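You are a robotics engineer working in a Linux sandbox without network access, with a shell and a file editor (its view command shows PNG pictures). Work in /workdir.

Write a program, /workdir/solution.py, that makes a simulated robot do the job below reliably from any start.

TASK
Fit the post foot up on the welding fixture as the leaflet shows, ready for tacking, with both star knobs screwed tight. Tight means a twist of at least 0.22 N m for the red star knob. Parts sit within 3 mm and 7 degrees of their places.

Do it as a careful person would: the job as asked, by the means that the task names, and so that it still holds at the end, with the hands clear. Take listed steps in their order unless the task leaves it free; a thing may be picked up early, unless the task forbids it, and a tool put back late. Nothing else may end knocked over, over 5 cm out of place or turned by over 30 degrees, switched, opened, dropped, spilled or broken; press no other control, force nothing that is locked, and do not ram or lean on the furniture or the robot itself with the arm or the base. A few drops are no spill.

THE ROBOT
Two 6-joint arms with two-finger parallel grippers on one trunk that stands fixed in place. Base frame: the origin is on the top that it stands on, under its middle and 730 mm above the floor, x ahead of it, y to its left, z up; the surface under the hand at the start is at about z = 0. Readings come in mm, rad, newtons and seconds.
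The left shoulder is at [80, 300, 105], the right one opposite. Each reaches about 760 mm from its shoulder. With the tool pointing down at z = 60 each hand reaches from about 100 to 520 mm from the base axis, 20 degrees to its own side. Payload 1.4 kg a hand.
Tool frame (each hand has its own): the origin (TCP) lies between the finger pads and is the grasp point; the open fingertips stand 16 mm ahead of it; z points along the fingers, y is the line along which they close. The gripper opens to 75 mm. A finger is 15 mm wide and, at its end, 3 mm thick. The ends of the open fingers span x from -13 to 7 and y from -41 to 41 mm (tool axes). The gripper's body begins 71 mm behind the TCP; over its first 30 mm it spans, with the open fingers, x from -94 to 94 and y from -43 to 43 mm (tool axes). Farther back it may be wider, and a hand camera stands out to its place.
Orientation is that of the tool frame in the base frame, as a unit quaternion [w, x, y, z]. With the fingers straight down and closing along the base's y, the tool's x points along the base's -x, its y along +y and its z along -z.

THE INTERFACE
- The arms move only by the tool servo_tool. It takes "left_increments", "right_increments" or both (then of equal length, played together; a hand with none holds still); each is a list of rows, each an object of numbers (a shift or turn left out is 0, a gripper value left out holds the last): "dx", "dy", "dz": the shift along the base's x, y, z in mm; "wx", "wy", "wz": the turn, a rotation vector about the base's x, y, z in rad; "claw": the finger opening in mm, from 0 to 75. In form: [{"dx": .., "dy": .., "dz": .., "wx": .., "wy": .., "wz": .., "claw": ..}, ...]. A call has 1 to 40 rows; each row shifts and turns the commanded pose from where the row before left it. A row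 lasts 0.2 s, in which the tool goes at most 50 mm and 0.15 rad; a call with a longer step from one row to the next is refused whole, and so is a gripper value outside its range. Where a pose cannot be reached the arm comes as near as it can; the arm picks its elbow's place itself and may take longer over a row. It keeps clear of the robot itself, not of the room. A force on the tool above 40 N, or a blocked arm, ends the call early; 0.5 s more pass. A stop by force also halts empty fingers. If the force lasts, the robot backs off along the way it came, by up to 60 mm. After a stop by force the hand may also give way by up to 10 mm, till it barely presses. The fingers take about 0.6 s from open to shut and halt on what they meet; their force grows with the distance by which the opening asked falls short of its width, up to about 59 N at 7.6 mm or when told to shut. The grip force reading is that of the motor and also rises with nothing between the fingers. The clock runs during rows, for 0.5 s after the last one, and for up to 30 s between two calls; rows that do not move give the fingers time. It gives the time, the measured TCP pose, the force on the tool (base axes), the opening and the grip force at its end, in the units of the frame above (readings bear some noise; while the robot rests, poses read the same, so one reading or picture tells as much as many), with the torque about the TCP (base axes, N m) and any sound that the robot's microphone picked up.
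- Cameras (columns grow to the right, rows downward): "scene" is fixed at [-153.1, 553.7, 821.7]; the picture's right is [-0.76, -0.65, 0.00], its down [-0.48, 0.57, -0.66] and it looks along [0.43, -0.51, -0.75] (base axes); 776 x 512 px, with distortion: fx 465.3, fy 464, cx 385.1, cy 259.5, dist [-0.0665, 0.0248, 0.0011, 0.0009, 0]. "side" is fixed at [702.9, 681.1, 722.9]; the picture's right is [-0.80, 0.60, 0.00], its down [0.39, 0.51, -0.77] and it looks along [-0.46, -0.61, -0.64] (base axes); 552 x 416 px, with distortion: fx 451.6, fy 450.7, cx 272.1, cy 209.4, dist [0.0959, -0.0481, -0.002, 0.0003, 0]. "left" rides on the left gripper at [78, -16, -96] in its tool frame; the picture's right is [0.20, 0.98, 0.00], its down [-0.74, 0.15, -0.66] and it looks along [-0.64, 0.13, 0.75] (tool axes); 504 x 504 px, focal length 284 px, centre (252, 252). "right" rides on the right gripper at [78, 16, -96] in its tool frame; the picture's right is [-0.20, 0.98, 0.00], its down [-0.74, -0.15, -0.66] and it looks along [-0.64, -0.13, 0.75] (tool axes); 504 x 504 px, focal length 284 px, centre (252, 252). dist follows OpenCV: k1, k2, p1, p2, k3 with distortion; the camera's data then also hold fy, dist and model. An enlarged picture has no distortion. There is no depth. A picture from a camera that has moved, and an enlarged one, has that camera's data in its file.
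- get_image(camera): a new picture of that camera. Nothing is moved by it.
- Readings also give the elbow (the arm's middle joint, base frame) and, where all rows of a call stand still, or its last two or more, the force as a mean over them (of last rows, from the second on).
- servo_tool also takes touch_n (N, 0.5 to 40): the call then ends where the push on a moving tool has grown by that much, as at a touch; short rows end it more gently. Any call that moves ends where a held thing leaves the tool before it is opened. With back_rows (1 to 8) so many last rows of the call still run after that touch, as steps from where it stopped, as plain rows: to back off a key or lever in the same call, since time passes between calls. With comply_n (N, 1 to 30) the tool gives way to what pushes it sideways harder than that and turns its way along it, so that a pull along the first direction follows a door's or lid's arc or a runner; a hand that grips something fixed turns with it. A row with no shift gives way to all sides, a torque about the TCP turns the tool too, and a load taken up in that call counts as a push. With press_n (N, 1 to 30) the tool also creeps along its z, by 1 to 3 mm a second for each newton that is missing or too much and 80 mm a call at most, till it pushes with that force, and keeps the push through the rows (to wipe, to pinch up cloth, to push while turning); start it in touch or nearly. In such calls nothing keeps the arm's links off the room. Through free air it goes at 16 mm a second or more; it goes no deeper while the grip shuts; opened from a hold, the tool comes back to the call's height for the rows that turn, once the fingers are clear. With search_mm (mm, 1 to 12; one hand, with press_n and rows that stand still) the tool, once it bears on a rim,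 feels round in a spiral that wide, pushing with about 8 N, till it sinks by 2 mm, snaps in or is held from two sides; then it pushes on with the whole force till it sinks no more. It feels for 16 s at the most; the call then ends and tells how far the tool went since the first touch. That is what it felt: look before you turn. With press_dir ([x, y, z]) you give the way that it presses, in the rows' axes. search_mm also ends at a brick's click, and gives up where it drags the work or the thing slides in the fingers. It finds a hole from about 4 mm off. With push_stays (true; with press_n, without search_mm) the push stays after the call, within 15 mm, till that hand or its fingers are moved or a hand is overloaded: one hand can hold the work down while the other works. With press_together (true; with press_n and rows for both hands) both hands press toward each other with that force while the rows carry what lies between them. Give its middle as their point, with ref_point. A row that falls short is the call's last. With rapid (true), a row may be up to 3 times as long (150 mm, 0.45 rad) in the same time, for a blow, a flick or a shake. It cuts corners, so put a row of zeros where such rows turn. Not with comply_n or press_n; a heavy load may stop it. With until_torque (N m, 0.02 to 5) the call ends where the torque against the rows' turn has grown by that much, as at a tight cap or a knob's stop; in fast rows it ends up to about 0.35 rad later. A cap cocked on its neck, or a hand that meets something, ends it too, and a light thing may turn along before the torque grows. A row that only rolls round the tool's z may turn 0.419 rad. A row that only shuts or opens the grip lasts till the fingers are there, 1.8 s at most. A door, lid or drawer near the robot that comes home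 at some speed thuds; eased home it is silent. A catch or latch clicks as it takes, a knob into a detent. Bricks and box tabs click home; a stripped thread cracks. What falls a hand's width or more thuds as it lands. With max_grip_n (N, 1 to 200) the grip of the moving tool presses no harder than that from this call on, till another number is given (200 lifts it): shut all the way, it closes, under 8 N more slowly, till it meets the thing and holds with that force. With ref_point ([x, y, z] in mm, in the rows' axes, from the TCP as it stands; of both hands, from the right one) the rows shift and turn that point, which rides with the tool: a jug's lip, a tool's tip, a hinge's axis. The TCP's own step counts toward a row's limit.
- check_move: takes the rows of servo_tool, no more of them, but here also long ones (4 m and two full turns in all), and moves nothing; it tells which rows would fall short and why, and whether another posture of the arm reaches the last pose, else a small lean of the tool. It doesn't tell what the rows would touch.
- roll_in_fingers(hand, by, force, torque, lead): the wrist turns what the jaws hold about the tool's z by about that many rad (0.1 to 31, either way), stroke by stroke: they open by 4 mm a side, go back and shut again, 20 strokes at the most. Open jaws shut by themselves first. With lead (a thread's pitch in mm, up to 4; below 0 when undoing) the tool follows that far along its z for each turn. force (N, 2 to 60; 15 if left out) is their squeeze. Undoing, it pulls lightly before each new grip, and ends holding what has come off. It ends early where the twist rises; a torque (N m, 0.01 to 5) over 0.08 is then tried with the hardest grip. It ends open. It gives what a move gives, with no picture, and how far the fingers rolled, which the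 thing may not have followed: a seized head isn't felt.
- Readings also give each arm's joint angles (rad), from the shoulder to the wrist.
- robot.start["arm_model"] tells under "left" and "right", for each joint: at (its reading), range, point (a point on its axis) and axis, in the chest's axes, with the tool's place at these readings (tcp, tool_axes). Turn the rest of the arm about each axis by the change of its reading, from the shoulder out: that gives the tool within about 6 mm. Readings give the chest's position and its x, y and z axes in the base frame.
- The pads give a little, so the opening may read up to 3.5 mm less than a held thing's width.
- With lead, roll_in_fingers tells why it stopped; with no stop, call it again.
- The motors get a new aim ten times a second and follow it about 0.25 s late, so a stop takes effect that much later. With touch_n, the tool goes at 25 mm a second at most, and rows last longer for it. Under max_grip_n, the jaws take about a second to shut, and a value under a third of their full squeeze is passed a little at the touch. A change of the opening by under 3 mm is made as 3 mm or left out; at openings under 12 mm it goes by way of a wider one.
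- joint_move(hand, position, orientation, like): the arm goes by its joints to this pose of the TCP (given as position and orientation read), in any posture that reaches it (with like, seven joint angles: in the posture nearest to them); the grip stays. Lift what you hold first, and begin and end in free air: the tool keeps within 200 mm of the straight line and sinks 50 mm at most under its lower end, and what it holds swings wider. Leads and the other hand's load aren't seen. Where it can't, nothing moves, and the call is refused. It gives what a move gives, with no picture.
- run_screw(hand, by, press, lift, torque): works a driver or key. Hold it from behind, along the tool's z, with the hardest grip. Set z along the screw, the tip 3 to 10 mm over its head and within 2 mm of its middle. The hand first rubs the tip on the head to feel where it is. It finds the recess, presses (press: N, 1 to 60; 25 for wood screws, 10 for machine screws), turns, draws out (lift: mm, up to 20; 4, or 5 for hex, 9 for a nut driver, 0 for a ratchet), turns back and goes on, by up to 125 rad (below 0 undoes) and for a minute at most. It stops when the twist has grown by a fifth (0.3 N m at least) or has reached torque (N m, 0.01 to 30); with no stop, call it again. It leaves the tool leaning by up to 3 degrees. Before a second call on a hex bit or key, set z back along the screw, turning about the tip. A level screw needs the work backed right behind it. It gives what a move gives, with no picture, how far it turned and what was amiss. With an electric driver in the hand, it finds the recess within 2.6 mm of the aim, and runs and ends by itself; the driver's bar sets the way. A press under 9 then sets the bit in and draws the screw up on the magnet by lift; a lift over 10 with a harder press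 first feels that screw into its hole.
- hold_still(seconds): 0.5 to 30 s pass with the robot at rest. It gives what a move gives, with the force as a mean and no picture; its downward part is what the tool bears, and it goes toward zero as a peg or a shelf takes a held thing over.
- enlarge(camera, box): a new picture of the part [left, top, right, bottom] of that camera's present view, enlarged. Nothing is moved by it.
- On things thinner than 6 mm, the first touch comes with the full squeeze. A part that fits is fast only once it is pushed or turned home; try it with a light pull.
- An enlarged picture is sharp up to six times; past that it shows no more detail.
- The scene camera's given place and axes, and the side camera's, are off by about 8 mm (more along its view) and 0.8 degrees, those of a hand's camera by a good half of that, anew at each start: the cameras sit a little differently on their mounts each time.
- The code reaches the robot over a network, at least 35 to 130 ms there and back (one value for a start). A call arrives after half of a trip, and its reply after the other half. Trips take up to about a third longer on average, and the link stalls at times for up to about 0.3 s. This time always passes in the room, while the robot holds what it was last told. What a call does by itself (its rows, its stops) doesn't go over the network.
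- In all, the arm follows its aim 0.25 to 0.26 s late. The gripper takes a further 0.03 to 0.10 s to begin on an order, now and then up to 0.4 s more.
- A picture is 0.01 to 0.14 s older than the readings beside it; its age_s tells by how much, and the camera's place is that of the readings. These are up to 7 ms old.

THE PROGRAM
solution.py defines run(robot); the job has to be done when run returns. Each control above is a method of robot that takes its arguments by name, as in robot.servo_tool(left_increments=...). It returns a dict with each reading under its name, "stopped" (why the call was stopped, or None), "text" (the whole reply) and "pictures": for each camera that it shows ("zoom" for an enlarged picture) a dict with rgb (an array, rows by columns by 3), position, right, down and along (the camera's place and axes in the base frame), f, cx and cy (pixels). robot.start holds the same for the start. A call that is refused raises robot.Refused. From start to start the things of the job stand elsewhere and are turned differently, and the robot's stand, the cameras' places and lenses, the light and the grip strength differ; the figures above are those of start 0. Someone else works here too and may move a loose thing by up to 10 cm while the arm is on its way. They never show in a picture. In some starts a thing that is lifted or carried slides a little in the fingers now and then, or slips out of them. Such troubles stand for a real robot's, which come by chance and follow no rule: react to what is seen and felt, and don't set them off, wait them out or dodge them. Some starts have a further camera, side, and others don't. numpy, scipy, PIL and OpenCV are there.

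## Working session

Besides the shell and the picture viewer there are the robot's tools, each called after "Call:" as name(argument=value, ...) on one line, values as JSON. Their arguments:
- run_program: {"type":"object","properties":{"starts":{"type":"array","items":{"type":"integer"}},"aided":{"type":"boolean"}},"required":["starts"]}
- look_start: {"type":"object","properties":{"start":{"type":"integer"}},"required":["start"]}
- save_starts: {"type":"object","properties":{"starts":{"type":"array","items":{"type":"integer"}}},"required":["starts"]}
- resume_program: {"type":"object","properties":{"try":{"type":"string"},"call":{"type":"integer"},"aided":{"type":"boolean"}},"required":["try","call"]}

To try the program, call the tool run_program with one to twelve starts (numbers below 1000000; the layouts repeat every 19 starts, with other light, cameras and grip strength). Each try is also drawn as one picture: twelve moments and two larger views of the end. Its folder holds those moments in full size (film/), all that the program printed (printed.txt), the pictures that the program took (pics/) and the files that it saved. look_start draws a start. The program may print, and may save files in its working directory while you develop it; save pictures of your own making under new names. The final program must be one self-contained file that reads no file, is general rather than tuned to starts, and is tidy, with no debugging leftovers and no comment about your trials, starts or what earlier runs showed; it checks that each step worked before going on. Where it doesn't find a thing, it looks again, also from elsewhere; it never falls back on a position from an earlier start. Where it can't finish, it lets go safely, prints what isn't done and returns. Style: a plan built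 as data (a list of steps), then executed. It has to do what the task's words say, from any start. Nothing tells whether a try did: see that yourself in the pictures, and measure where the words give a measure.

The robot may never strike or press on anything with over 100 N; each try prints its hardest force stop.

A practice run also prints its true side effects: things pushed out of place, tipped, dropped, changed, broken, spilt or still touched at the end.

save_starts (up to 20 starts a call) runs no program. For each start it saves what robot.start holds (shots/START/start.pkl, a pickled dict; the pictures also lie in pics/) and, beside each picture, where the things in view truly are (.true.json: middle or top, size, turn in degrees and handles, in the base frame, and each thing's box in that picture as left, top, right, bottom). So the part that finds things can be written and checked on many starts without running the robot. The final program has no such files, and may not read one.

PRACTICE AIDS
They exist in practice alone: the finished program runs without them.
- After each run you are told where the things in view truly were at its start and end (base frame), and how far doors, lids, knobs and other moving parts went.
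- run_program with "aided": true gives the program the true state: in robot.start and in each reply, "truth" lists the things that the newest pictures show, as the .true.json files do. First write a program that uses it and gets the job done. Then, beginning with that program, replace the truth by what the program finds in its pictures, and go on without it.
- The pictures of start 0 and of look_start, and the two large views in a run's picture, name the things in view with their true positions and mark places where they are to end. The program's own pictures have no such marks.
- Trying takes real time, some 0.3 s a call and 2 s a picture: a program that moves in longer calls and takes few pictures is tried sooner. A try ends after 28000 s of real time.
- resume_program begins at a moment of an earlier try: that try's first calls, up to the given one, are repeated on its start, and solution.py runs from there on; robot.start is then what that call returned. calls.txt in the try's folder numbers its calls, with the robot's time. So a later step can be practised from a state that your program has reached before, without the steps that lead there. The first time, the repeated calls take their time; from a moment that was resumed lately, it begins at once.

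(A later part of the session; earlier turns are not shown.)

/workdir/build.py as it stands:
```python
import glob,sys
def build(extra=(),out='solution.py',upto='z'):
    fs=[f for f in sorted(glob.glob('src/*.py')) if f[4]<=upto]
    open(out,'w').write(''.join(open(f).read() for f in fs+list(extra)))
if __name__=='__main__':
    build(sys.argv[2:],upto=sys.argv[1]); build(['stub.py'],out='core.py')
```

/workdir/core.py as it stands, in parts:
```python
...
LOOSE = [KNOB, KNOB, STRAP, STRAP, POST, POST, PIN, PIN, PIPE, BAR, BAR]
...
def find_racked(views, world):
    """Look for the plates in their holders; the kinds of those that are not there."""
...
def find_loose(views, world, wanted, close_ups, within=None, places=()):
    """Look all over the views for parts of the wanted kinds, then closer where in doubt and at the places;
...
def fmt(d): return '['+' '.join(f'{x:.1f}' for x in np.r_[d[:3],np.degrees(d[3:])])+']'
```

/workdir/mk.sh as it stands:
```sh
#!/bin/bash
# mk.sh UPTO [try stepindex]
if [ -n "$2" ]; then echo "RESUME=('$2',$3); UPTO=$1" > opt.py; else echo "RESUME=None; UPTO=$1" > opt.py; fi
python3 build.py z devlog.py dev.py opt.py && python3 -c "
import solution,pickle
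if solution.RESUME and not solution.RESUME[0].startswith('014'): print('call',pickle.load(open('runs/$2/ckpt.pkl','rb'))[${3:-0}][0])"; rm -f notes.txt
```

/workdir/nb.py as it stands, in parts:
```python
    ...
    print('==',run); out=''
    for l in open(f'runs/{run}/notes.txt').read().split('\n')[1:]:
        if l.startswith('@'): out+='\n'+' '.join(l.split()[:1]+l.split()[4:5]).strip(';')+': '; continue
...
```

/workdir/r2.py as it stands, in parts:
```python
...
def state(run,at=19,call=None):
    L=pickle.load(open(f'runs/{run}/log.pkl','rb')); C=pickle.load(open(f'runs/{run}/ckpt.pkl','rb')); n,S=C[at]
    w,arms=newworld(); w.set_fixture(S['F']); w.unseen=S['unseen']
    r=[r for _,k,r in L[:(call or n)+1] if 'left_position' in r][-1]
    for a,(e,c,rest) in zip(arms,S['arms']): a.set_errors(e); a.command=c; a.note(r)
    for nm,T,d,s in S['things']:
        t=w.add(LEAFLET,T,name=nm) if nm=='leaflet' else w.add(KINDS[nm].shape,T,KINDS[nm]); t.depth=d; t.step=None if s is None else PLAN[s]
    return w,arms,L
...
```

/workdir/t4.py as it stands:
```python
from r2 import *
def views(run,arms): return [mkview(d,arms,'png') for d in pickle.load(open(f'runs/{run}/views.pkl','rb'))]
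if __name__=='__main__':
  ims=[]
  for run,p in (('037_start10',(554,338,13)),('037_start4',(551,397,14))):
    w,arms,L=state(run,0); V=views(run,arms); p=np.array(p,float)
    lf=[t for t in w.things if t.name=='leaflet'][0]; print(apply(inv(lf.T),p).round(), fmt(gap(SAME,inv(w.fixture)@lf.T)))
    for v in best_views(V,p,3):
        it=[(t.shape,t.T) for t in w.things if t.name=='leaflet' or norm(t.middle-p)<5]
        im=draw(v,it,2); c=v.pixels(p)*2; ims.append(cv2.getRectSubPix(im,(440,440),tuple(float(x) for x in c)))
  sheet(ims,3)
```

```bash
cd /workdir && cat > u14.py <<'EOF'
from t4 import *
import core,time,sys,re
cv2.setNumThreads(1)
for run in sys.argv[1:]:
    w,arms,L=state(run,0); V=views(run,arms); ref=[t for t in w.things if t.kind]; w.things=[t for t in w.things if not t.kind]
    out=[]
    core.note=lambda *a:out.append(' '.join(str(x) for x in a))
    missing=find_racked(V,w)
    left=find_loose(V,w,missing+LOOSE,lambda c,s:(out.append(f'CLOSE {c.round()}'),[])[1])
    f=lambda items:'; '.join(re.sub(r'\s+',' ',s).replace('. ',' ').replace('.]',']') for s in items if ('pipe' in s or 'bar' in s or 'CLOSE' in s) )
    print(run,'\nNEW',f(out)); print('OLD',f(open(f'runs/{run}/notes.txt').read().split('\n')[0].split('; ')),flush=True)
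EOF
(python3 u14.py 039_start28 039_start24 > /tmp/a.txt 2>&1 &) ; python3 u14.py 039_start30 039_start22; sleep 10; cat /tmp/a.txt; diff <(sed -n '/^def evidence/,/^def table_grid/p' src_040/i_find.py) /dev/null | cut -c3- | head -40
```

```text
039_start30 
NEW patch 271 [504 203 9] bar 0.7; CLOSE [503 203 14]; patch 221 [116 137 9] bar 0.68; CLOSE [114 138 15]; patch 159 [ 505 -159 9] pipe 0.63; CLOSE [ 501 -159 42]; patch 42 [ 68 -508 9] bar -0.22; patch 40 [ 236 -758 9] bar 0.05; patch 35 [ 375 -440 9] pipe -0.05; patch 31 [ 79 -756 9] bar 0.03; patch 30 [605 47 9] bar 0.14; patch 20 [ 377 -539 9] bar -0.06; patch 16 [ 646 -385 9] bar 0.18; patch 15 [ 205 -310 9] bar -0.2; patch 13 [ 436 -571 9] bar -0.07; patch 11 [287 52 14] bar -0.03; patch 11 [ 437 -370 9] bar -0.06; CLOSE [ 646 -385 9]; CLOSE [605 47 9]; CLOSE [ 236 -758 9]; CLOSE [ 79 -756 9]
OLD patch 272 [504 203 9] bar 0.67; closer rests rest bar [504 203 9] 0.81 0.81; found rest bar [502 202 13] 1.0; patch 224 [117 136 9] bar 0.68; closer rests rest bar [117 136 9] 0.85 0.84; found rest bar [115 138 13] 1.0; patch 156 [ 504 -159 9] pipe 0.62; closer rests socket pipe [ 504 -159 9] 0.84 0.9; found socket pipe [ 501 -160 43] 1.0
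039_start22 
NEW patch 330 [136 554 9] bar 0.72; found rest bar [145 557 13] 1.0; patch 319 [419 351 9] bar 0.77; found rest bar [416 351 13] 1.0; patch 77 [566 64 9] pipe -0.09; patch 44 [538 497 9] pipe 0.01; patch 43 [351 97 9] pipe 0.38; patch 43 [400 547 9] pipe -0.26; patch 25 [ 84 482 9] pipe -0.25; patch 18 [392 -58 9] pipe -0.46; patch 10 [ 392 -148 9] pipe -0.08; patch 9 [ 338 -202 9] pipe -0.52; patch 7 [335 -67 9] pipe -0.4; patch 7 [343 551 14] pipe -0.07; patch 6 [ 44 -36 9] pipe -0.34; patch 6 [ 246 -266 14] pipe -0.36; patch 51 [140 532 9] pipe 0.09; CLOSE [351 97 9]; CLOSE [140 532 9]; CLOSE [538 497 9]; CLOSE [343 551 14]
OLD patch 364 [141 554 11] bar 0.69; closer rests rest bar [141 554 11] 0.84 0.87; found rest bar [146 556 17] 0.99; patch 317 [419 351 9] bar 0.77; found rest bar [416 351 13] 1.0; patch 95 [249 573 29] pipe -0.16; patch 93 [231 481 29] pipe 0.04; patch 80 [566 64 9] pipe -0.16; patch 49 [351 97 9] pipe 0.39; patch 45 [400 547 9] pipe -0.24; patch 43 [537 497 9] pipe -0.01; patch 30 [ 86 480 9] pipe -0.16; patch 20 [ 388 -153 10] pipe -0.01; patch 18 [392 -58 9] pipe -0.5; patch 11 [ 45 -37 9] pipe -0.38; patch 11 [225 539 29] pipe -0.16; patch 10 [466 577 9] pipe -0.19; patch 64 [149 539 13] pipe 0.06; closer rests socket pipe [351 97 9] 0.88 0.93; found socket pipe [339 97 43] 1.0
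039_start28 
NEW patch 305 [192 45 9] bar 0.68; CLOSE [193 43 13]; patch 163 [394 141 9] bar 0.56; CLOSE [398 139 16]; patch 139 [ 475 -243 9] pipe 0.63; CLOSE [ 470 -241 42]; patch 70 [119 343 9] bar 0.27; patch 39 [ 625 -391 9] pipe 0.44; patch 19 [ 431 -571 9] bar -0.09; patch 14 [ 367 -570 9] bar -0.19; patch 14 [624 55 9] bar 0.2; patch 11 [ 438 -510 9] bar -0.19; patch 7 [ 439 -478 9] bar -0.09; patch 6 [304 277 14] bar -0.13; patch 7 [ -23 -356 9] pipe -0.05; CLOSE [ 625 -391 9]; CLOSE [119 343 9]; CLOSE [624 55 9]; CLOSE [ -23 -356 9]
OLD patch 303 [192 45 9] bar 0.68; closer rests rest bar [192 45 9] 0.86 0.91; found rest bar [192 43 13] 1.0; patch 155 [394 142 9] bar 0.55; closer rests rest bar [394 142 9] 0.71 0.75; found rest bar [399 139 13] -1.0; patch 125 [ 475 -243 9] pipe 0.63; closer rests socket pipe [ 475 -243 9] 0.85 0.9; found socket pipe [ 471 -241 43] 1.0
039_start24 
NEW patch 368 [90 19 9] bar 0.67; CLOSE [91 23 13]; patch 342 [367 298 9] bar 0.67; CLOSE [365 297 15]; patch 220 [ 616 -442 9] bar 0.2; patch 165 [ 460 -146 9] pipe 0.85; found socket pipe [ 455 -143 42] 1.0; patch 49 [ 373 -493 9] bar 0.23; patch 20 [591 10 9] bar 0.16; patch 16 [ 373 -390 9] bar -0.05; patch 10 [79 76 9] bar -0.11; patch 9 [ 417 -279 9] bar -0.26; patch 6 [ 76 -121 9] bar -0.35; patch 36 [-30 -57 9] bar 0.12; patch 16 [-35 57 9] bar 0.03; patch 11 [ 5 -346 9] bar 0.16; patch 10 [ 21 -394 15] bar -0.2; patch 32 [ 470 -157 9] bar -0.07; CLOSE [ 373 -493 9]; CLOSE [ 616 -442 9]; CLOSE [ 5 -346 9]; CLOSE [591 10 9]
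OLD patch 374 [90 19 9] bar 0.73; found rest bar [91 22 13] 1.0; patch 347 [368 297 9] bar 0.67; closer rests rest bar [368 297 9] 0.82 0.86; found rest bar [365 296 13] 1.0; patch 227 [ 616 -442 9] pipe 0.12; patch 172 [ 459 -146 9] pipe 0.84; found socket pipe [ 455 -143 42] 1.0
27d0
def evidence(view, colour, world):
    """For each pixel, whether it shows an unknown thing of that colour (None is grey), and whether it can tell."""
    if view.bare is None:
        view.bare = ~view.hidden(view.hands)
    fitted = [thing for thing in world.things if thing.step]
    unlike = [thing for thing in fitted if not colour or thing.kind.colour != colour and (thing.kind, colour) != (KNOB, YELLOW)]
    screens = [(thing.shape, thing.T, 14. if thing.shape is LEAFLET else 2.) for thing in world.things if thing not in world.cell[:2] + unlike]
    tells = view.bare & ~view.hidden(screens)
    if colour:
        return view.coloured(colour) & tells, tells
    gx, gy = view.slopes()
    known = sum(view.coloured(c).astype(np.uint8) for c in (GREEN, YELLOW, BLUE, RED))
    view.blockers = view.hands
    outline = Outline(view, [(thing.shape, thing.T) for thing in world.cell[:2] + fitted], SAME, 9999)
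    if len(outline.points):
        known[tuple(outline.project(SAME)[0].round().astype(int).T[::-1])] = 1
    zoom = view.f / 284
    energy = dot(gx, gx) + dot(gy, gy)
    edges = (energy > np.maximum(3, 1.5 * cv2.GaussianBlur(energy, (0, 0), 2))) & tells & (grown(known, 2 + 2 * zoom) == 0)
    return (grown(1 - grown(edges, 10 * zoom), 10 * zoom) == 0) & tells & ~view.coloured(WOOD), tells


def grown(mask, radius):
    return (cv2.distanceTransform((mask == 0).astype(np.uint8), cv2.DIST_L2, 5) <= radius).astype(np.uint8)


def table_grid(world, step):
```

```bash
cd /workdir && cat > final.py <<'EOF'
import glob,re,ast
src=''.join(open(f).read() for f in sorted(glob.glob('src/*.py')))
out=''.join(l for l in src.splitlines(True) if not re.match(r'\s*(note|keep)\(',l))
ast.parse(out); assert 'fmt(' not in out and '__import__' not in out
open('solution.py','w').write(out); print(len(out.splitlines()),'lines, longest',max(map(len,out.splitlines())))
EOF
python3 final.py; ./mk.sh 19; tail -3 solution.py
```

```text
2526 lines, longest 168
    except Exception: print(traceback.format_exc()[-900:])
    finally: robot.save()
RESUME=None; UPTO=19
```

Call:
run_program(starts=[100,101,102,103,104,105,106,107,108,109])

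```text
start 100: the program ran to its end; ended at 1803 s after 619 calls; force stops 0; side effects: none; picture: runs/041_start100/film.png
truly, at the start (base frame, mm): slotted sole plate middle [420.0, -420.0, 18.0], turned -90.0 degrees; crown plate middle [420.0, -560.0, 17.0], turned -90.0 degrees; socket pipe middle [473.0, -139.0, 43.0], turned -96.0 degrees; rest bar middle [381.0, 300.0, 14.0], turned 54.0 degrees; locating pin middle [96.0, 95.0, 24.0], turned -121.0 degrees; heel post middle [276.0, 325.0, 21.0], turned -127.0 degrees; clamp strap middle [421.0, 196.0, 10.0], turned -8.0 degrees; gusset plate middle [272.0, -579.0, 31.0], turned -90.0 degrees; cheek plate middle [272.0, -430.0, 40.0], turned -90.0 degrees; web plate middle [272.0, -508.0, 36.0], turned -90.0 degrees; rest bar middle [110.0, 26.0, 14.0], turned -116.0 degrees; locating pin middle [88.0, -106.0, 24.0], turned 78.0 degrees; heel post middle [443.0, -76.0, 21.0], turned 58.0 degrees; clamp strap middle [487.0, 6.0, 6.0], turned -78.0 degrees; gusset plate middle [328.0, -579.0, 31.0], turned -90.0 degrees; cheek plate middle [328.0, -430.0, 40.0], turned -90.0 degrees
truly, at the end (base frame, mm): slotted sole plate middle [305.0, -164.0, 42.0], turned 91.0 degrees; crown plate middle [304.0, -165.0, 99.0], turned 90.0 degrees; socket pipe middle [305.0, -165.0, 88.0], turned -82.0 degrees; rest bar middle [305.0, -135.0, 24.0], turned -90.0 degrees; locating pin middle [305.0, -105.0, 35.0], turned -123.0 degrees; heel post middle [305.0, -45.0, 32.0], turned 127.0 degrees; clamp strap middle [305.0, -67.0, 52.0], turned 91.0 degrees; gusset plate middle [305.0, -199.0, 58.0], turned -89.0 degrees; cheek plate middle [290.0, -165.0, 67.0], turned 90.0 degrees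; web plate middle [305.0, -181.0, 75.0], turned -180.0 degrees; rest bar middle [305.0, -195.0, 25.0], turned -90.0 degrees; locating pin middle [305.0, -225.0, 35.0], turned 92.0 degrees; heel post middle [305.0, -285.0, 32.0], turned -46.0 degrees; clamp strap middle [306.0, -264.0, 52.0], turned -91.0 degrees; gusset plate middle [305.0, -130.0, 58.0], turned 90.0 degrees; cheek plate middle [320.0, -164.0, 67.0], turned 90.0 degrees

start 101: the program ran to its end; ended at 1677 s after 578 calls; force stops 0; side effects: none; picture: runs/041_start101/film.png
truly, at the start (base frame, mm): slotted sole plate middle [420.0, -420.0, 18.0], turned -90.0 degrees; crown plate middle [427.0, -559.0, 17.0], turned -91.0 degrees; socket pipe middle [486.0, -174.0, 43.0], turned -51.0 degrees; rest bar middle [477.0, 14.0, 14.0], turned -151.0 degrees; locating pin middle [233.0, 220.0, 24.0], turned -168.0 degrees; heel post middle [445.0, 240.0, 21.0], turned -71.0 degrees; clamp strap middle [546.0, 154.0, 6.0], turned -130.0 degrees; gusset plate middle [272.0, -579.0, 31.0], turned -90.0 degrees; cheek plate middle [272.0, -430.0, 40.0], turned -90.0 degrees; web plate middle [272.0, -508.0, 36.0], turned -90.0 degrees; rest bar middle [393.0, 39.0, 14.0], turned 105.0 degrees; locating pin middle [115.0, -43.0, 24.0], turned 0.0 degrees; heel post middle [423.0, -43.0, 21.0], turned 163.0 degrees; clamp strap middle [135.0, 68.0, 6.0], turned -31.0 degrees; gusset plate middle [328.0, -579.0, 31.0], turned -90.0 degrees; cheek plate middle [328.0, -430.0, 40.0], turned -90.0 degrees
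truly, at the end (base frame, mm): slotted sole plate middle [306.0, -164.0, 42.0], turned 90.0 degrees; crown plate middle [304.0, -164.0, 99.0], turned 90.0 degrees; socket pipe middle [305.0, -165.0, 88.0], turned -35.0 degrees; rest bar middle [305.0, -195.0, 25.0], turned -90.0 degrees; locating pin middle [305.0, -105.0, 35.0], turned 102.0 degrees; heel post middle [305.0, -45.0, 32.0], turned -145.0 degrees; clamp strap middle [306.0, -66.0, 52.0], turned 90.0 degrees; gusset plate middle [306.0, -198.0, 58.0], turned -90.0 degrees; cheek plate middle [290.0, -164.0, 67.0], turned 90.0 degrees; web plate middle [305.0, -181.0, 75.0], turned 0.0 degrees; rest bar middle [305.0, -135.0, 24.0], turned 90.0 degrees; locating pin middle [305.0, -225.0, 35.0], turned -11.0 degrees; heel post middle [305.0, -285.0, 32.0], turned 59.0 degrees; clamp strap middle [306.0, -264.0, 52.0], turned -91.0 degrees; gusset plate middle [306.0, -130.0, 58.0], turned 90.0 degrees; cheek plate middle [320.0, -164.0, 67.0], turned 90.0 degrees

start 102: the program ran to its end; ended at 1697 s after 599 calls; force stops 0; side effects: none; picture: runs/041_start102/film.png
truly, at the start (base frame, mm): slotted sole plate middle [420.0, -220.0, 18.0], turned -90.0 degrees; crown plate middle [411.0, -356.0, 17.0], turned -90.0 degrees; socket pipe middle [472.0, 53.0, 43.0], turned -115.0 degrees; rest bar middle [371.0, 559.0, 14.0], turned 46.0 degrees; locating pin middle [298.0, 253.0, 31.0], turned -36.0 degrees; heel post middle [144.0, -10.0, 21.0], turned -118.0 degrees; clamp strap middle [473.0, 448.0, 6.0], turned 141.0 degrees; gusset plate middle [272.0, -379.0, 31.0], turned -90.0 degrees; cheek plate middle [272.0, -230.0, 40.0], turned -90.0 degrees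; web plate middle [272.0, -308.0, 36.0], turned -90.0 degrees; rest bar middle [211.0, 334.0, 17.0], turned 68.0 degrees; locating pin middle [398.0, 492.0, 24.0], turned 17.0 degrees; heel post middle [213.0, 164.0, 21.0], turned -45.0 degrees; clamp strap middle [473.0, 128.0, 6.0], turned 112.0 degrees; gusset plate middle [328.0, -379.0, 31.0], turned -90.0 degrees; cheek plate middle [328.0, -230.0, 40.0], turned -90.0 degrees
truly, at the end (base frame, mm): slotted sole plate middle [306.0, 36.0, 42.0], turned -90.0 degrees; crown plate middle [305.0, 37.0, 99.0], turned 91.0 degrees; socket pipe middle [305.0, 37.0, 88.0], turned -128.0 degrees; rest bar middle [305.0, 65.0, 24.0], turned -90.0 degrees; locating pin middle [305.0, -25.0, 35.0], turned 169.0 degrees; heel post middle [305.0, -85.0, 32.0], turned -102.0 degrees; clamp strap middle [306.0, 133.0, 52.0], turned 91.0 degrees; gusset plate middle [306.0, 2.0, 59.0], turned -90.0 degrees; cheek plate middle [290.0, 36.0, 67.0], turned -90.0 degrees; web plate middle [305.0, 19.0, 75.0], turned 0.0 degrees; rest bar middle [305.0, 5.0, 25.0], turned 90.0 degrees; locating pin middle [305.0, 95.0, 35.0], turned -102.0 degrees; heel post middle [305.0, 155.0, 32.0], turned -134.0 degrees; clamp strap middle [306.0, -63.0, 52.0], turned -90.0 degrees; gusset plate middle [306.0, 71.0, 58.0], turned 91.0 degrees; cheek plate middle [321.0, 36.0, 67.0], turned -90.0 degrees

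start 103: the program ran to its end; ended at 1838 s after 639 calls; force stops 0; side effects: none; picture: runs/041_start103/film.png
truly, at the start (base frame, mm): slotted sole plate middle [420.0, -320.0, 18.0], turned -90.0 degrees; crown plate middle [424.0, -459.0, 17.0], turned -93.0 degrees; socket pipe middle [450.0, -173.0, 43.0], turned -60.0 degrees; rest bar middle [445.0, 142.0, 8.0], turned 178.0 degrees; locating pin middle [194.0, 235.0, 24.0], turned 173.0 degrees; heel post middle [104.0, 112.0, 21.0], turned 152.0 degrees; clamp strap middle [470.0, 323.0, 6.0], turned -33.0 degrees; gusset plate middle [272.0, -479.0, 31.0], turned -90.0 degrees; cheek plate middle [272.0, -330.0, 40.0], turned -90.0 degrees; web plate middle [272.0, -408.0, 36.0], turned -90.0 degrees; rest bar middle [556.0, 270.0, 14.0], turned 169.0 degrees; locating pin middle [387.0, 190.0, 24.0], turned -131.0 degrees; heel post middle [394.0, 408.0, 21.0], turned 21.0 degrees; clamp strap middle [490.0, 46.0, 6.0], turned 98.0 degrees; gusset plate middle [328.0, -479.0, 31.0], turned -90.0 degrees; cheek plate middle [328.0, -330.0, 40.0], turned -90.0 degrees
truly, at the end (base frame, mm): slotted sole plate middle [306.0, -65.0, 42.0], turned -89.0 degrees; crown plate middle [305.0, -65.0, 99.0], turned 91.0 degrees; socket pipe middle [306.0, -64.0, 88.0], turned -45.0 degrees; rest bar middle [305.0, -95.0, 25.0], turned 90.0 degrees; locating pin middle [305.0, -5.0, 35.0], turned 75.0 degrees; heel post middle [305.0, -185.0, 32.0], turned 91.0 degrees; clamp strap middle [306.0, 34.0, 52.0], turned 89.0 degrees; gusset plate middle [306.0, -99.0, 58.0], turned -90.0 degrees; cheek plate middle [290.0, -65.0, 67.0], turned 90.0 degrees; web plate middle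 [306.0, -82.0, 75.0], turned 0.0 degrees; rest bar middle [305.0, -35.0, 24.0], turned 90.0 degrees; locating pin middle [305.0, -125.0, 35.0], turned 169.0 degrees; heel post middle [305.0, 55.0, 32.0], turned -84.0 degrees; clamp strap middle [306.0, -163.0, 52.0], turned -90.0 degrees; gusset plate middle [305.0, -31.0, 58.0], turned 90.0 degrees; cheek plate middle [321.0, -64.0, 67.0], turned 90.0 degrees

start 104: the program ran to its end; ended at 2415 s after 756 calls; force stops 0; side effects: none; picture: runs/041_start104/film.png
truly, at the start (base frame, mm): slotted sole plate middle [420.0, -420.0, 18.0], turned -90.0 degrees; crown plate middle [416.0, -566.0, 17.0], turned -93.0 degrees; socket pipe middle [476.0, -223.0, 43.0], turned -104.0 degrees; rest bar middle [389.0, 154.0, 15.0], turned 175.0 degrees; locating pin middle [460.0, 336.0, 24.0], turned 98.0 degrees; heel post middle [111.0, -178.0, 21.0], turned -157.0 degrees; clamp strap middle [488.0, 76.0, 6.0], turned -13.0 degrees; gusset plate middle [272.0, -579.0, 31.0], turned -90.0 degrees; cheek plate middle [272.0, -430.0, 40.0], turned -90.0 degrees; web plate middle [272.0, -508.0, 36.0], turned -90.0 degrees; rest bar middle [187.0, 50.0, 14.0], turned -102.0 degrees; locating pin middle [112.0, 107.0, 24.0], turned -87.0 degrees; heel post middle [433.0, -160.0, 21.0], turned 141.0 degrees; clamp strap middle [454.0, 201.0, 6.0], turned -63.0 degrees; cheek plate middle [328.0, -430.0, 40.0], turned -90.0 degrees; web plate middle [328.0, -508.0, 36.0], turned -90.0 degrees
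truly, at the end (base frame, mm): slotted sole plate middle [305.0, -165.0, 42.0], turned 91.0 degrees; crown plate middle [304.0, -164.0, 99.0], turned 90.0 degrees; socket pipe middle [304.0, -165.0, 88.0], turned -91.0 degrees; rest bar middle [305.0, -135.0, 24.0], turned -90.0 degrees; locating pin middle [305.0, -105.0, 35.0], turned 24.0 degrees; heel post middle [305.0, -285.0, 32.0], turned 51.0 degrees; clamp strap middle [306.0, -264.0, 52.0], turned -91.0 degrees; gusset plate middle [306.0, -199.0, 58.0], turned -90.0 degrees; cheek plate middle [290.0, -165.0, 67.0], turned 91.0 degrees; web plate middle [305.0, -181.0, 75.0], turned -180.0 degrees; rest bar middle [305.0, -195.0, 25.0], turned 90.0 degrees; locating pin middle [305.0, -225.0, 35.0], turned -76.0 degrees; heel post middle [305.0, -45.0, 32.0], turned -176.0 degrees; clamp strap middle [306.0, -66.0, 52.0], turned 89.0 degrees; gusset plate middle [305.0, -130.0, 58.0], turned 90.0 degrees; cheek plate middle [320.0, -164.0, 67.0], turned 91.0 degrees

start 105: the program ran to its end; ended at 1894 s after 629 calls; force stops 0; side effects: none; picture: runs/041_start105/film.png
truly, at the start (base frame, mm): slotted sole plate middle [420.0, -70.0, 18.0], turned -90.0 degrees; crown plate middle [420.0, -210.0, 17.0], turned -90.0 degrees; rest bar middle [158.0, 572.0, 14.0], turned 163.0 degrees; locating pin middle [496.0, 452.0, 24.0], turned -117.0 degrees; heel post middle [452.0, 240.0, 21.0], turned 59.0 degrees; clamp strap middle [135.0, 175.0, 6.0], turned -95.0 degrees; gusset plate middle [272.0, -229.0, 31.0], turned -90.0 degrees; cheek plate middle [272.0, -80.0, 40.0], turned -90.0 degrees; web plate middle [272.0, -158.0, 36.0], turned -90.0 degrees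; rest bar middle [270.0, 379.0, 12.0], turned 151.0 degrees; locating pin middle [507.0, 249.0, 24.0], turned -73.0 degrees; heel post middle [491.0, 635.0, 21.0], turned 140.0 degrees; clamp strap middle [544.0, 513.0, 6.0], turned 149.0 degrees; gusset plate middle [328.0, -229.0, 31.0], turned -90.0 degrees; cheek plate middle [328.0, -80.0, 40.0], turned -90.0 degrees; web plate middle [328.0, -158.0, 36.0], turned -90.0 degrees
truly, at the end (base frame, mm): slotted sole plate middle [305.0, 186.0, 42.0], turned -90.0 degrees; crown plate middle [304.0, 186.0, 99.0], turned -89.0 degrees; socket pipe middle [304.0, 185.0, 88.0], turned -56.0 degrees; rest bar middle [305.0, 215.0, 24.0], turned 90.0 degrees; locating pin middle [305.0, 245.0, 35.0], turned 135.0 degrees; heel post middle [305.0, 65.0, 32.0], turned 14.0 degrees; clamp strap middle [306.0, 86.0, 52.0], turned -90.0 degrees; gusset plate middle [305.0, 151.0, 58.0], turned -90.0 degrees; cheek plate middle [290.0, 186.0, 67.0], turned -89.0 degrees; web plate middle [305.0, 169.0, 75.0], turned -177.0 degrees; rest bar middle [305.0, 155.0, 25.0], turned -90.0 degrees; locating pin middle [305.0, 125.0, 35.0], turned -163.0 degrees; heel post middle [305.0, 305.0, 32.0], turned -24.0 degrees; clamp strap middle [305.0, 285.0, 52.0], turned 90.0 degrees; gusset plate middle [305.0, 220.0, 58.0], turned 91.0 degrees; cheek plate middle [320.0, 186.0, 67.0], turned -89.0 degrees

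start 106: the program ran to its end; ended at 1807 s after 622 calls; force stops 0; side effects: none; picture: runs/041_start106/film.png
truly, at the start (base frame, mm): slotted sole plate middle [420.0, -420.0, 18.0], turned -90.0 degrees; crown plate middle [420.0, -560.0, 17.0], turned -90.0 degrees; socket pipe middle [513.0, -156.0, 43.0], turned -84.0 degrees; rest bar middle [124.0, 139.0, 14.0], turned -145.0 degrees; locating pin middle [404.0, 281.0, 10.0], turned 81.0 degrees; heel post middle [442.0, -35.0, 21.0], turned 136.0 degrees; clamp strap middle [153.0, 322.0, 6.0], turned -76.0 degrees; gusset plate middle [272.0, -579.0, 31.0], turned -90.0 degrees; cheek plate middle [272.0, -430.0, 40.0], turned -90.0 degrees; web plate middle [272.0, -508.0, 36.0], turned -90.0 degrees; rest bar middle [511.0, 205.0, 14.0], turned 121.0 degrees; locating pin middle [500.0, -91.0, 24.0], turned 180.0 degrees; heel post middle [186.0, 32.0, 21.0], turned -82.0 degrees; clamp strap middle [145.0, -31.0, 6.0], turned 65.0 degrees; gusset plate middle [328.0, -579.0, 31.0], turned -90.0 degrees; cheek plate middle [328.0, -430.0, 40.0], turned -90.0 degrees
truly, at the end (base frame, mm): slotted sole plate middle [305.0, -164.0, 42.0], turned 91.0 degrees; crown plate middle [305.0, -164.0, 99.0], turned 90.0 degrees; socket pipe middle [305.0, -164.0, 88.0], turned -85.0 degrees; rest bar middle [305.0, -195.0, 25.0], turned 90.0 degrees; locating pin middle [305.0, -105.0, 35.0], turned -55.0 degrees; heel post middle [305.0, -285.0, 32.0], turned 46.0 degrees; clamp strap middle [306.0, -67.0, 52.0], turned 90.0 degrees; gusset plate middle [306.0, -198.0, 58.0], turned -89.0 degrees; cheek plate middle [290.0, -164.0, 67.0], turned 90.0 degrees; web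 plate middle [305.0, -181.0, 75.0], turned -180.0 degrees; rest bar middle [305.0, -135.0, 24.0], turned 90.0 degrees; locating pin middle [305.0, -225.0, 35.0], turned -122.0 degrees; heel post middle [305.0, -45.0, 32.0], turned -82.0 degrees; clamp strap middle [306.0, -264.0, 52.0], turned -91.0 degrees; gusset plate middle [305.0, -130.0, 58.0], turned 91.0 degrees; cheek plate middle [320.0, -164.0, 67.0], turned 90.0 degrees

start 107: the program ran to its end; ended at 1655 s after 589 calls; force stops 0; side effects: none; picture: runs/041_start107/film.png
truly, at the start (base frame, mm): slotted sole plate middle [420.0, -220.0, 18.0], turned -90.0 degrees; crown plate middle [421.0, -353.0, 17.0], turned -97.0 degrees; socket pipe middle [433.0, -7.0, 43.0], turned -58.0 degrees; rest bar middle [501.0, 471.0, 14.0], turned -149.0 degrees; locating pin middle [518.0, 252.0, 24.0], turned 30.0 degrees; heel post middle [211.0, 33.0, 21.0], turned -49.0 degrees; clamp strap middle [479.0, 187.0, 6.0], turned 180.0 degrees; gusset plate middle [272.0, -379.0, 31.0], turned -90.0 degrees; cheek plate middle [272.0, -230.0, 40.0], turned -90.0 degrees; web plate middle [272.0, -308.0, 36.0], turned -90.0 degrees; rest bar middle [298.0, 522.0, 16.0], turned -166.0 degrees; heel post middle [424.0, 131.0, 21.0], turned 154.0 degrees; clamp strap middle [387.0, 252.0, 15.0], turned 43.0 degrees; gusset plate middle [328.0, -379.0, 31.0], turned -90.0 degrees; cheek plate middle [328.0, -230.0, 40.0], turned -90.0 degrees; web plate middle [328.0, -308.0, 36.0], turned -90.0 degrees
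truly, at the end (base frame, mm): slotted sole plate middle [305.0, 36.0, 42.0], turned -90.0 degrees; crown plate middle [304.0, 36.0, 99.0], turned 91.0 degrees; socket pipe middle [304.0, 35.0, 88.0], turned -56.0 degrees; rest bar middle [305.0, 5.0, 25.0], turned 90.0 degrees; locating pin middle [305.0, 95.0, 35.0], turned -57.0 degrees; heel post middle [305.0, -85.0, 32.0], turned 72.0 degrees; clamp strap middle [306.0, -64.0, 52.0], turned -91.0 degrees; gusset plate middle [305.0, 2.0, 58.0], turned -90.0 degrees; cheek plate middle [290.0, 36.0, 67.0], turned -90.0 degrees; web plate middle [305.0, 19.0, 75.0], turned 0.0 degrees; rest bar middle [305.0, 65.0, 24.0], turned 90.0 degrees; locating pin middle [305.0, -25.0, 35.0], turned -102.0 degrees; heel post middle [305.0, 155.0, 32.0], turned 95.0 degrees; clamp strap middle [306.0, 133.0, 52.0], turned 90.0 degrees; gusset plate middle [305.0, 70.0, 58.0], turned 90.0 degrees; cheek plate middle [320.0, 36.0, 67.0], turned -90.0 degrees

start 108: the program ran to its end; ended at 1931 s after 651 calls; force stops 0; side effects: none; picture: runs/041_start108/film.png
truly, at the start (base frame, mm): slotted sole plate middle [420.0, -220.0, 18.0], turned -90.0 degrees; crown plate middle [419.0, -366.0, 17.0], turned -91.0 degrees; socket pipe middle [400.0, 3.0, 43.0], turned -76.0 degrees; rest bar middle [380.0, 537.0, 14.0], turned 63.0 degrees; locating pin middle [566.0, 361.0, 24.0], turned 22.0 degrees; heel post middle [360.0, 225.0, 10.0], turned 68.0 degrees; clamp strap middle [583.0, 203.0, 6.0], turned 122.0 degrees; gusset plate middle [272.0, -379.0, 31.0], turned -90.0 degrees; cheek plate middle [272.0, -230.0, 40.0], turned -90.0 degrees; web plate middle [272.0, -308.0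, 36.0], turned -90.0 degrees; rest bar middle [493.0, 369.0, 14.0], turned 124.0 degrees; locating pin middle [191.0, 314.0, 24.0], turned 28.0 degrees; heel post middle [133.0, 160.0, 21.0], turned -127.0 degrees; clamp strap middle [139.0, 77.0, 6.0], turned -124.0 degrees; gusset plate middle [328.0, -379.0, 31.0], turned -90.0 degrees; cheek plate middle [328.0, -230.0, 40.0], turned -90.0 degrees
truly, at the end (base frame, mm): slotted sole plate middle [305.0, 35.0, 42.0], turned -90.0 degrees; crown plate middle [304.0, 35.0, 99.0], turned 90.0 degrees; socket pipe middle [303.0, 35.0, 88.0], turned -62.0 degrees; rest bar middle [305.0, 65.0, 24.0], turned 90.0 degrees; locating pin middle [305.0, 95.0, 35.0], turned -56.0 degrees; heel post middle [305.0, 155.0, 32.0], turned 43.0 degrees; clamp strap middle [304.0, 133.0, 52.0], turned 89.0 degrees; gusset plate middle [305.0, 1.0, 58.0], turned -90.0 degrees; cheek plate middle [290.0, 35.0, 67.0], turned -90.0 degrees; web plate middle [304.0, 18.0, 75.0], turned 0.0 degrees; rest bar middle [305.0, 5.0, 25.0], turned 90.0 degrees; locating pin middle [305.0, -25.0, 35.0], turned -108.0 degrees; heel post middle [305.0, -85.0, 32.0], turned -113.0 degrees; clamp strap middle [306.0, -63.0, 52.0], turned -91.0 degrees; gusset plate middle [305.0, 69.0, 58.0], turned 90.0 degrees; cheek plate middle [320.0, 35.0, 67.0], turned -90.0 degrees

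start 109: the program ran to its end; ended at 1797 s after 625 calls; force stops 0; side effects: none; picture: runs/041_start109/film.png
truly, at the start (base frame, mm): slotted sole plate middle [420.0, -70.0, 18.0], turned -90.0 degrees; crown plate middle [420.0, -210.0, 17.0], turned -90.0 degrees; socket pipe middle [421.0, 153.0, 43.0], turned -93.0 degrees; rest bar middle [388.0, 688.0, 14.0], turned -138.0 degrees; locating pin middle [433.0, 612.0, 24.0], turned -65.0 degrees; heel post middle [257.0, 373.0, 21.0], turned 175.0 degrees; clamp strap middle [470.0, 360.0, 6.0], turned 94.0 degrees; gusset plate middle [272.0, -229.0, 31.0], turned -90.0 degrees; cheek plate middle [272.0, -80.0, 40.0], turned -90.0 degrees; web plate middle [272.0, -158.0, 36.0], turned -90.0 degrees; rest bar middle [178.0, 386.0, 14.0], turned 155.0 degrees; locating pin middle [367.0, 438.0, 24.0], turned 159.0 degrees; heel post middle [530.0, 490.0, 21.0], turned -142.0 degrees; clamp strap middle [172.0, 671.0, 6.0], turned 154.0 degrees; gusset plate middle [328.0, -229.0, 31.0], turned -90.0 degrees; cheek plate middle [328.0, -80.0, 40.0], turned -90.0 degrees
truly, at the end (base frame, mm): slotted sole plate middle [305.0, 186.0, 42.0], turned -90.0 degrees; crown plate middle [304.0, 185.0, 99.0], turned -89.0 degrees; socket pipe middle [304.0, 185.0, 88.0], turned -107.0 degrees; rest bar middle [305.0, 215.0, 24.0], turned -90.0 degrees; locating pin middle [305.0, 245.0, 35.0], turned -124.0 degrees; heel post middle [305.0, 65.0, 32.0], turned 24.0 degrees; clamp strap middle [306.0, 86.0, 52.0], turned -91.0 degrees; gusset plate middle [305.0, 151.0, 59.0], turned -90.0 degrees; cheek plate middle [290.0, 186.0, 67.0], turned -90.0 degrees; web plate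 middle [305.0, 169.0, 75.0], turned 179.0 degrees; rest bar middle [305.0, 155.0, 25.0], turned 90.0 degrees; locating pin middle [305.0, 125.0, 35.0], turned 58.0 degrees; heel post middle [305.0, 305.0, 32.0], turned 54.0 degrees; clamp strap middle [306.0, 283.0, 52.0], turned 90.0 degrees; gusset plate middle [305.0, 220.0, 58.0], turned 90.0 degrees; cheek plate middle [320.0, 186.0, 67.0], turned -90.0 degrees
```

```bash
cd /workdir; for r in runs/041_*; do echo "== $r"; grep -a "TROUBLE\|FAILED\|STOP" $r/notes.txt | cut -c1-170 | head -12; cat $r/printed.txt | head -3; grep -ao "[0-9]*:[-0-9.]*/[0-9]*; bear" $r/notes.txt | tr '\n' ' '; done
```

```text
== runs/041_start100
TROUBLE the clamp strap is not where it was; patch 169 [132. 122.   9.] strap 0.87; found clamp strap [131. 120.   6.] 1.0; 
TROUBLE the left arm cannot reach a pose; 
seat star knob right 0.2; bear 0.84 2329; bear 0.81 2416; narrow/wide 0.65 0.66; load 0.65 900 [0.5 -0.4 -0.9 0.2 -0.1 -0.1]; #60; #61; dip [0. 0.] [-0.2 -0.1 -0.4] -0.4;
seat star knob right 0.2; bear 0.83 2520; bear 0.68 2492; narrow/wide 0.66 0.66; load 0.66 822 [0.6 -0.4 -0.7 0.0 0.5 0.2]; #65; #66; dip [0. 0.] [-0.2  0.3 -1. ] -1.0; p
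2208:0.47/29; bear 2169:0.55/29; bear == runs/041_start101
seat star knob right 0.3; bear 0.77 2390; bear 0.57 2060; narrow/wide 0.68 0.68; load 0.68 966 [-0.0 -0.3 -1.1 0.7 0.4 -0.1]; #60; #61; dip [0. 0.] [-2.5 -0.8 -0. ] -0.0;
2229:0.57/29; bear 2227:0.53/29; bear == runs/041_start102
seat star knob left 0.2; bear 0.83 2729; bear 0.83 3331; narrow/wide 0.71 0.71; load 0.71 1168 [1.7 -0.4 -1.1 -0.1 -0.1 -0.1]; #52; #53; dip [0. 0.] [ 0.3 -0.2 -0.3] -0.3
seat star knob right 0.3; bear 0.76 2408; bear 0.61 2142; narrow/wide 0.69 0.69; load 0.69 852 [1.3 -0.0 -1.8 -0.1 -0.4 0.1]; #57; #58; dip [0. 0.] [-0.   0.6 -0.1] -0.1;
2225:0.49/29; bear 2126:1.11/29; bear == runs/041_start103
seat star knob right 0.2; bear 0.71 2316; bear 0.63 2366; narrow/wide 0.62 0.62; load 0.62 870 [1.1 -0.4 -1.8 -0.2 -0.0 0.1]; #60; #61; dip [0. 0.] [-2.7 -0.5  0.5] 0.5; 
2208:0.51/29; bear 2174:0.54/29; bear == runs/041_start104
TROUBLE the left hand missed the rest bar; still clamp strap 0.86; still clamp strap 0.87; patch 128 [391. 141.   9.] bar 0.48; patch 14 [342.   2.   9.] bar 0.02; bear 0
TROUBLE the left hand missed the rest bar; still clamp strap 0.89; still clamp strap 0.9; patch 117 [393. 147.   9.] bar 0.61; bear 0.79 1562; bear 0.81 1777; bear 0.71 1
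TROUBLE the left hand missed the rest bar; still clamp strap 0.89; still clamp strap 0.9; patch 152 [392. 142.   9.] bar 0.55; bear 0.79 1793; bear 0.79 1460; bear 0.74 1
TROUBLE the left hand missed the rest bar; still clamp strap 0.86; still clamp strap 0.9; patch 124 [393. 144.   9.] bar 0.23; patch 7 [357.   0.   9.] bar 0.04; bear 0.7
TROUBLE the left hand missed the rest bar; still clamp strap 0.88; still clamp strap 0.91; patch 140 [393. 144.   9.] bar 0.23; bear 0.79 1752; bear 0.75 1368; bear 0.75 
TROUBLE the left hand missed the rest bar; still clamp strap 0.87; still clamp strap 0.9; patch 123 [393. 143.   9.] bar 0.36; patch 29 [349.   1.   9.] bar 0.03; bear 0.
TROUBLE the clamp strap is not where it was; patch 174 [478. -27.   9.] strap 0.97; found clamp strap [478. -28.   6.] 1.0; 
seat star knob right 0.2; bear 0.77 2524; bear 0.66 2649; narrow/wide 0.65 0.64; load 0.65 665 [-0.3 -0.1 -0.2 0.3 -0.7 0.7]; #88; #89; dip [0. 0.] [ 0.6  0.5 -0.8] -0.8;
2233:0.45/29; bear 2161:0.52/29; bear == runs/041_start105
hand_over rest bar left 11.5; STOP stopped in row 7 (left hand): the held thing left the tool; the commanded pose is now the measured one; SHORT []; 
TROUBLE the left arm was stopped in row 7 (left hand): the held thing left the tool; the commanded pose is now the measured one; patch 217 [230. 384.   9.] bar 0.58; bear
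seat star knob left 0.2; bear 0.8 2453; bear 0.67 2975; narrow/wide 0.73 0.73; load 0.73 1090 [0.1 -0.1 -0.6 0.3 0.1 -0.2]; #67; #68; dip [0. 0.] [-2.2  0.7  0.1] 0.1; pu
2208:0.53/29; bear 2174:0.53/29; bear == runs/041_start106
TROUBLE the locating pin is not where it was; patch 66 [494. 260.   9.] pin 0.7; found locating pin [496. 260.  10.] -0.0; 
seat star knob right 0.2; bear 0.76 2231; bear 0.75 2775; narrow/wide 0.66 0.66; load 0.66 707 [-0.7 -0.3 0.0 0.4 -0.7 -0.0]; #61; #62; dip [0. 0.] [ 0.3  1.3 -1. ] -1.0;
2217:0.51/29; bear 2168:0.56/29; bear == runs/041_start107
seat star knob left 0.2; bear 0.86 2508; bear 0.79 2715; narrow/wide 0.6 0.6; load 0.6 908 [-0.8 0.2 0.4 0.0 -0.6 -0.7]; #49; #50; dip [0. 0.] [ 0.5  1.  -0.9] -0.9; pull
seat star knob right 0.3; bear 0.74 2305; bear 0.7 2670; narrow/wide 0.66 0.66; load 0.66 794 [2.3 0.4 -1.7 -0.2 1.3 0.7]; #54; #55; dip [0. 0.] [-3.7 -0.8  0.5] 0.5; pul
2209:0.57/29; bear 2172:0.52/29; bear == runs/041_start108
seat rest bar left 0.2; STOP stopped in row 14 (left hand): the held thing left the tool; the commanded pose is now the measured one; SHORT []; 
TROUBLE the left arm was stopped in row 14 (left hand): the held thing left the tool; the commanded pose is now the measured one; still locating pin 0.67; still rest bar 
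seat rest bar left 0.2; STOP stopped in row 6 (left hand): the held thing left the tool; the commanded pose is now the measured one; SHORT []; 
TROUBLE the left arm was stopped in row 6 (left hand): the held thing left the tool; the commanded pose is now the measured one; still locating pin 0.66; patch 284 [518. 
seat heel post left 0.6; STOP stopped in row 5 (left hand): the held thing left the tool; the commanded pose is now the measured one; SHORT []; 
TROUBLE the left arm was stopped in row 5 (left hand): the held thing left the tool; the commanded pose is now the measured one; still star knob 0.72; patch 77 [327. 245.
seat star knob left 0.3; bear 0.83 2176; bear 0.79 3513; narrow/wide 0.71 0.71; load 0.71 1083 [-0.4 0.4 -1.5 -0.3 0.1 0.6]; #61; #62; dip [0. 0.] [-2.3  1.5  0.5] 0.5; p
seat star knob right 0.2; bear 0.75 2300; bear 0.68 2520; narrow/wide 0.64 0.64; load 0.64 802 [0.4 0.3 -0.9 -0.2 0.3 1.8]; #66; #67; dip [0. 0.] [-0.7  0.4 -0.5] -0.5; p
2225:0.56/29; bear 2166:0.63/29; bear == runs/041_start109
TROUBLE the rest bar is not where it was; still heel post 0.74; patch 158 [172. 308.   9.] bar 0.63; bear 0.88 880; bear 0.86 1598; bear 0.76 1585; closer all rest bar [1
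seat star knob left 0.2; bear 0.84 2725; bear 0.76 3261; narrow/wide 0.66 0.66; load 0.66 659 [-1.9 0.8 -0.6 -0.7 0.3 0.6]; #53; #54; dip [0. 0.] [-2.9  0.3 -0.2] -0.2; p
seat star knob left 0.2; bear 0.79 2364; bear 0.77 2782; narrow/wide 0.67 0.68; load 0.67 941 [0.1 0.4 -0.9 0.2 -0.4 0.9]; #58; #59; dip [0. 0.] [ 0.5  0.  -0.5] -0.5; pu
2216:0.55/29; bear 2161:0.62/29; bear 
```

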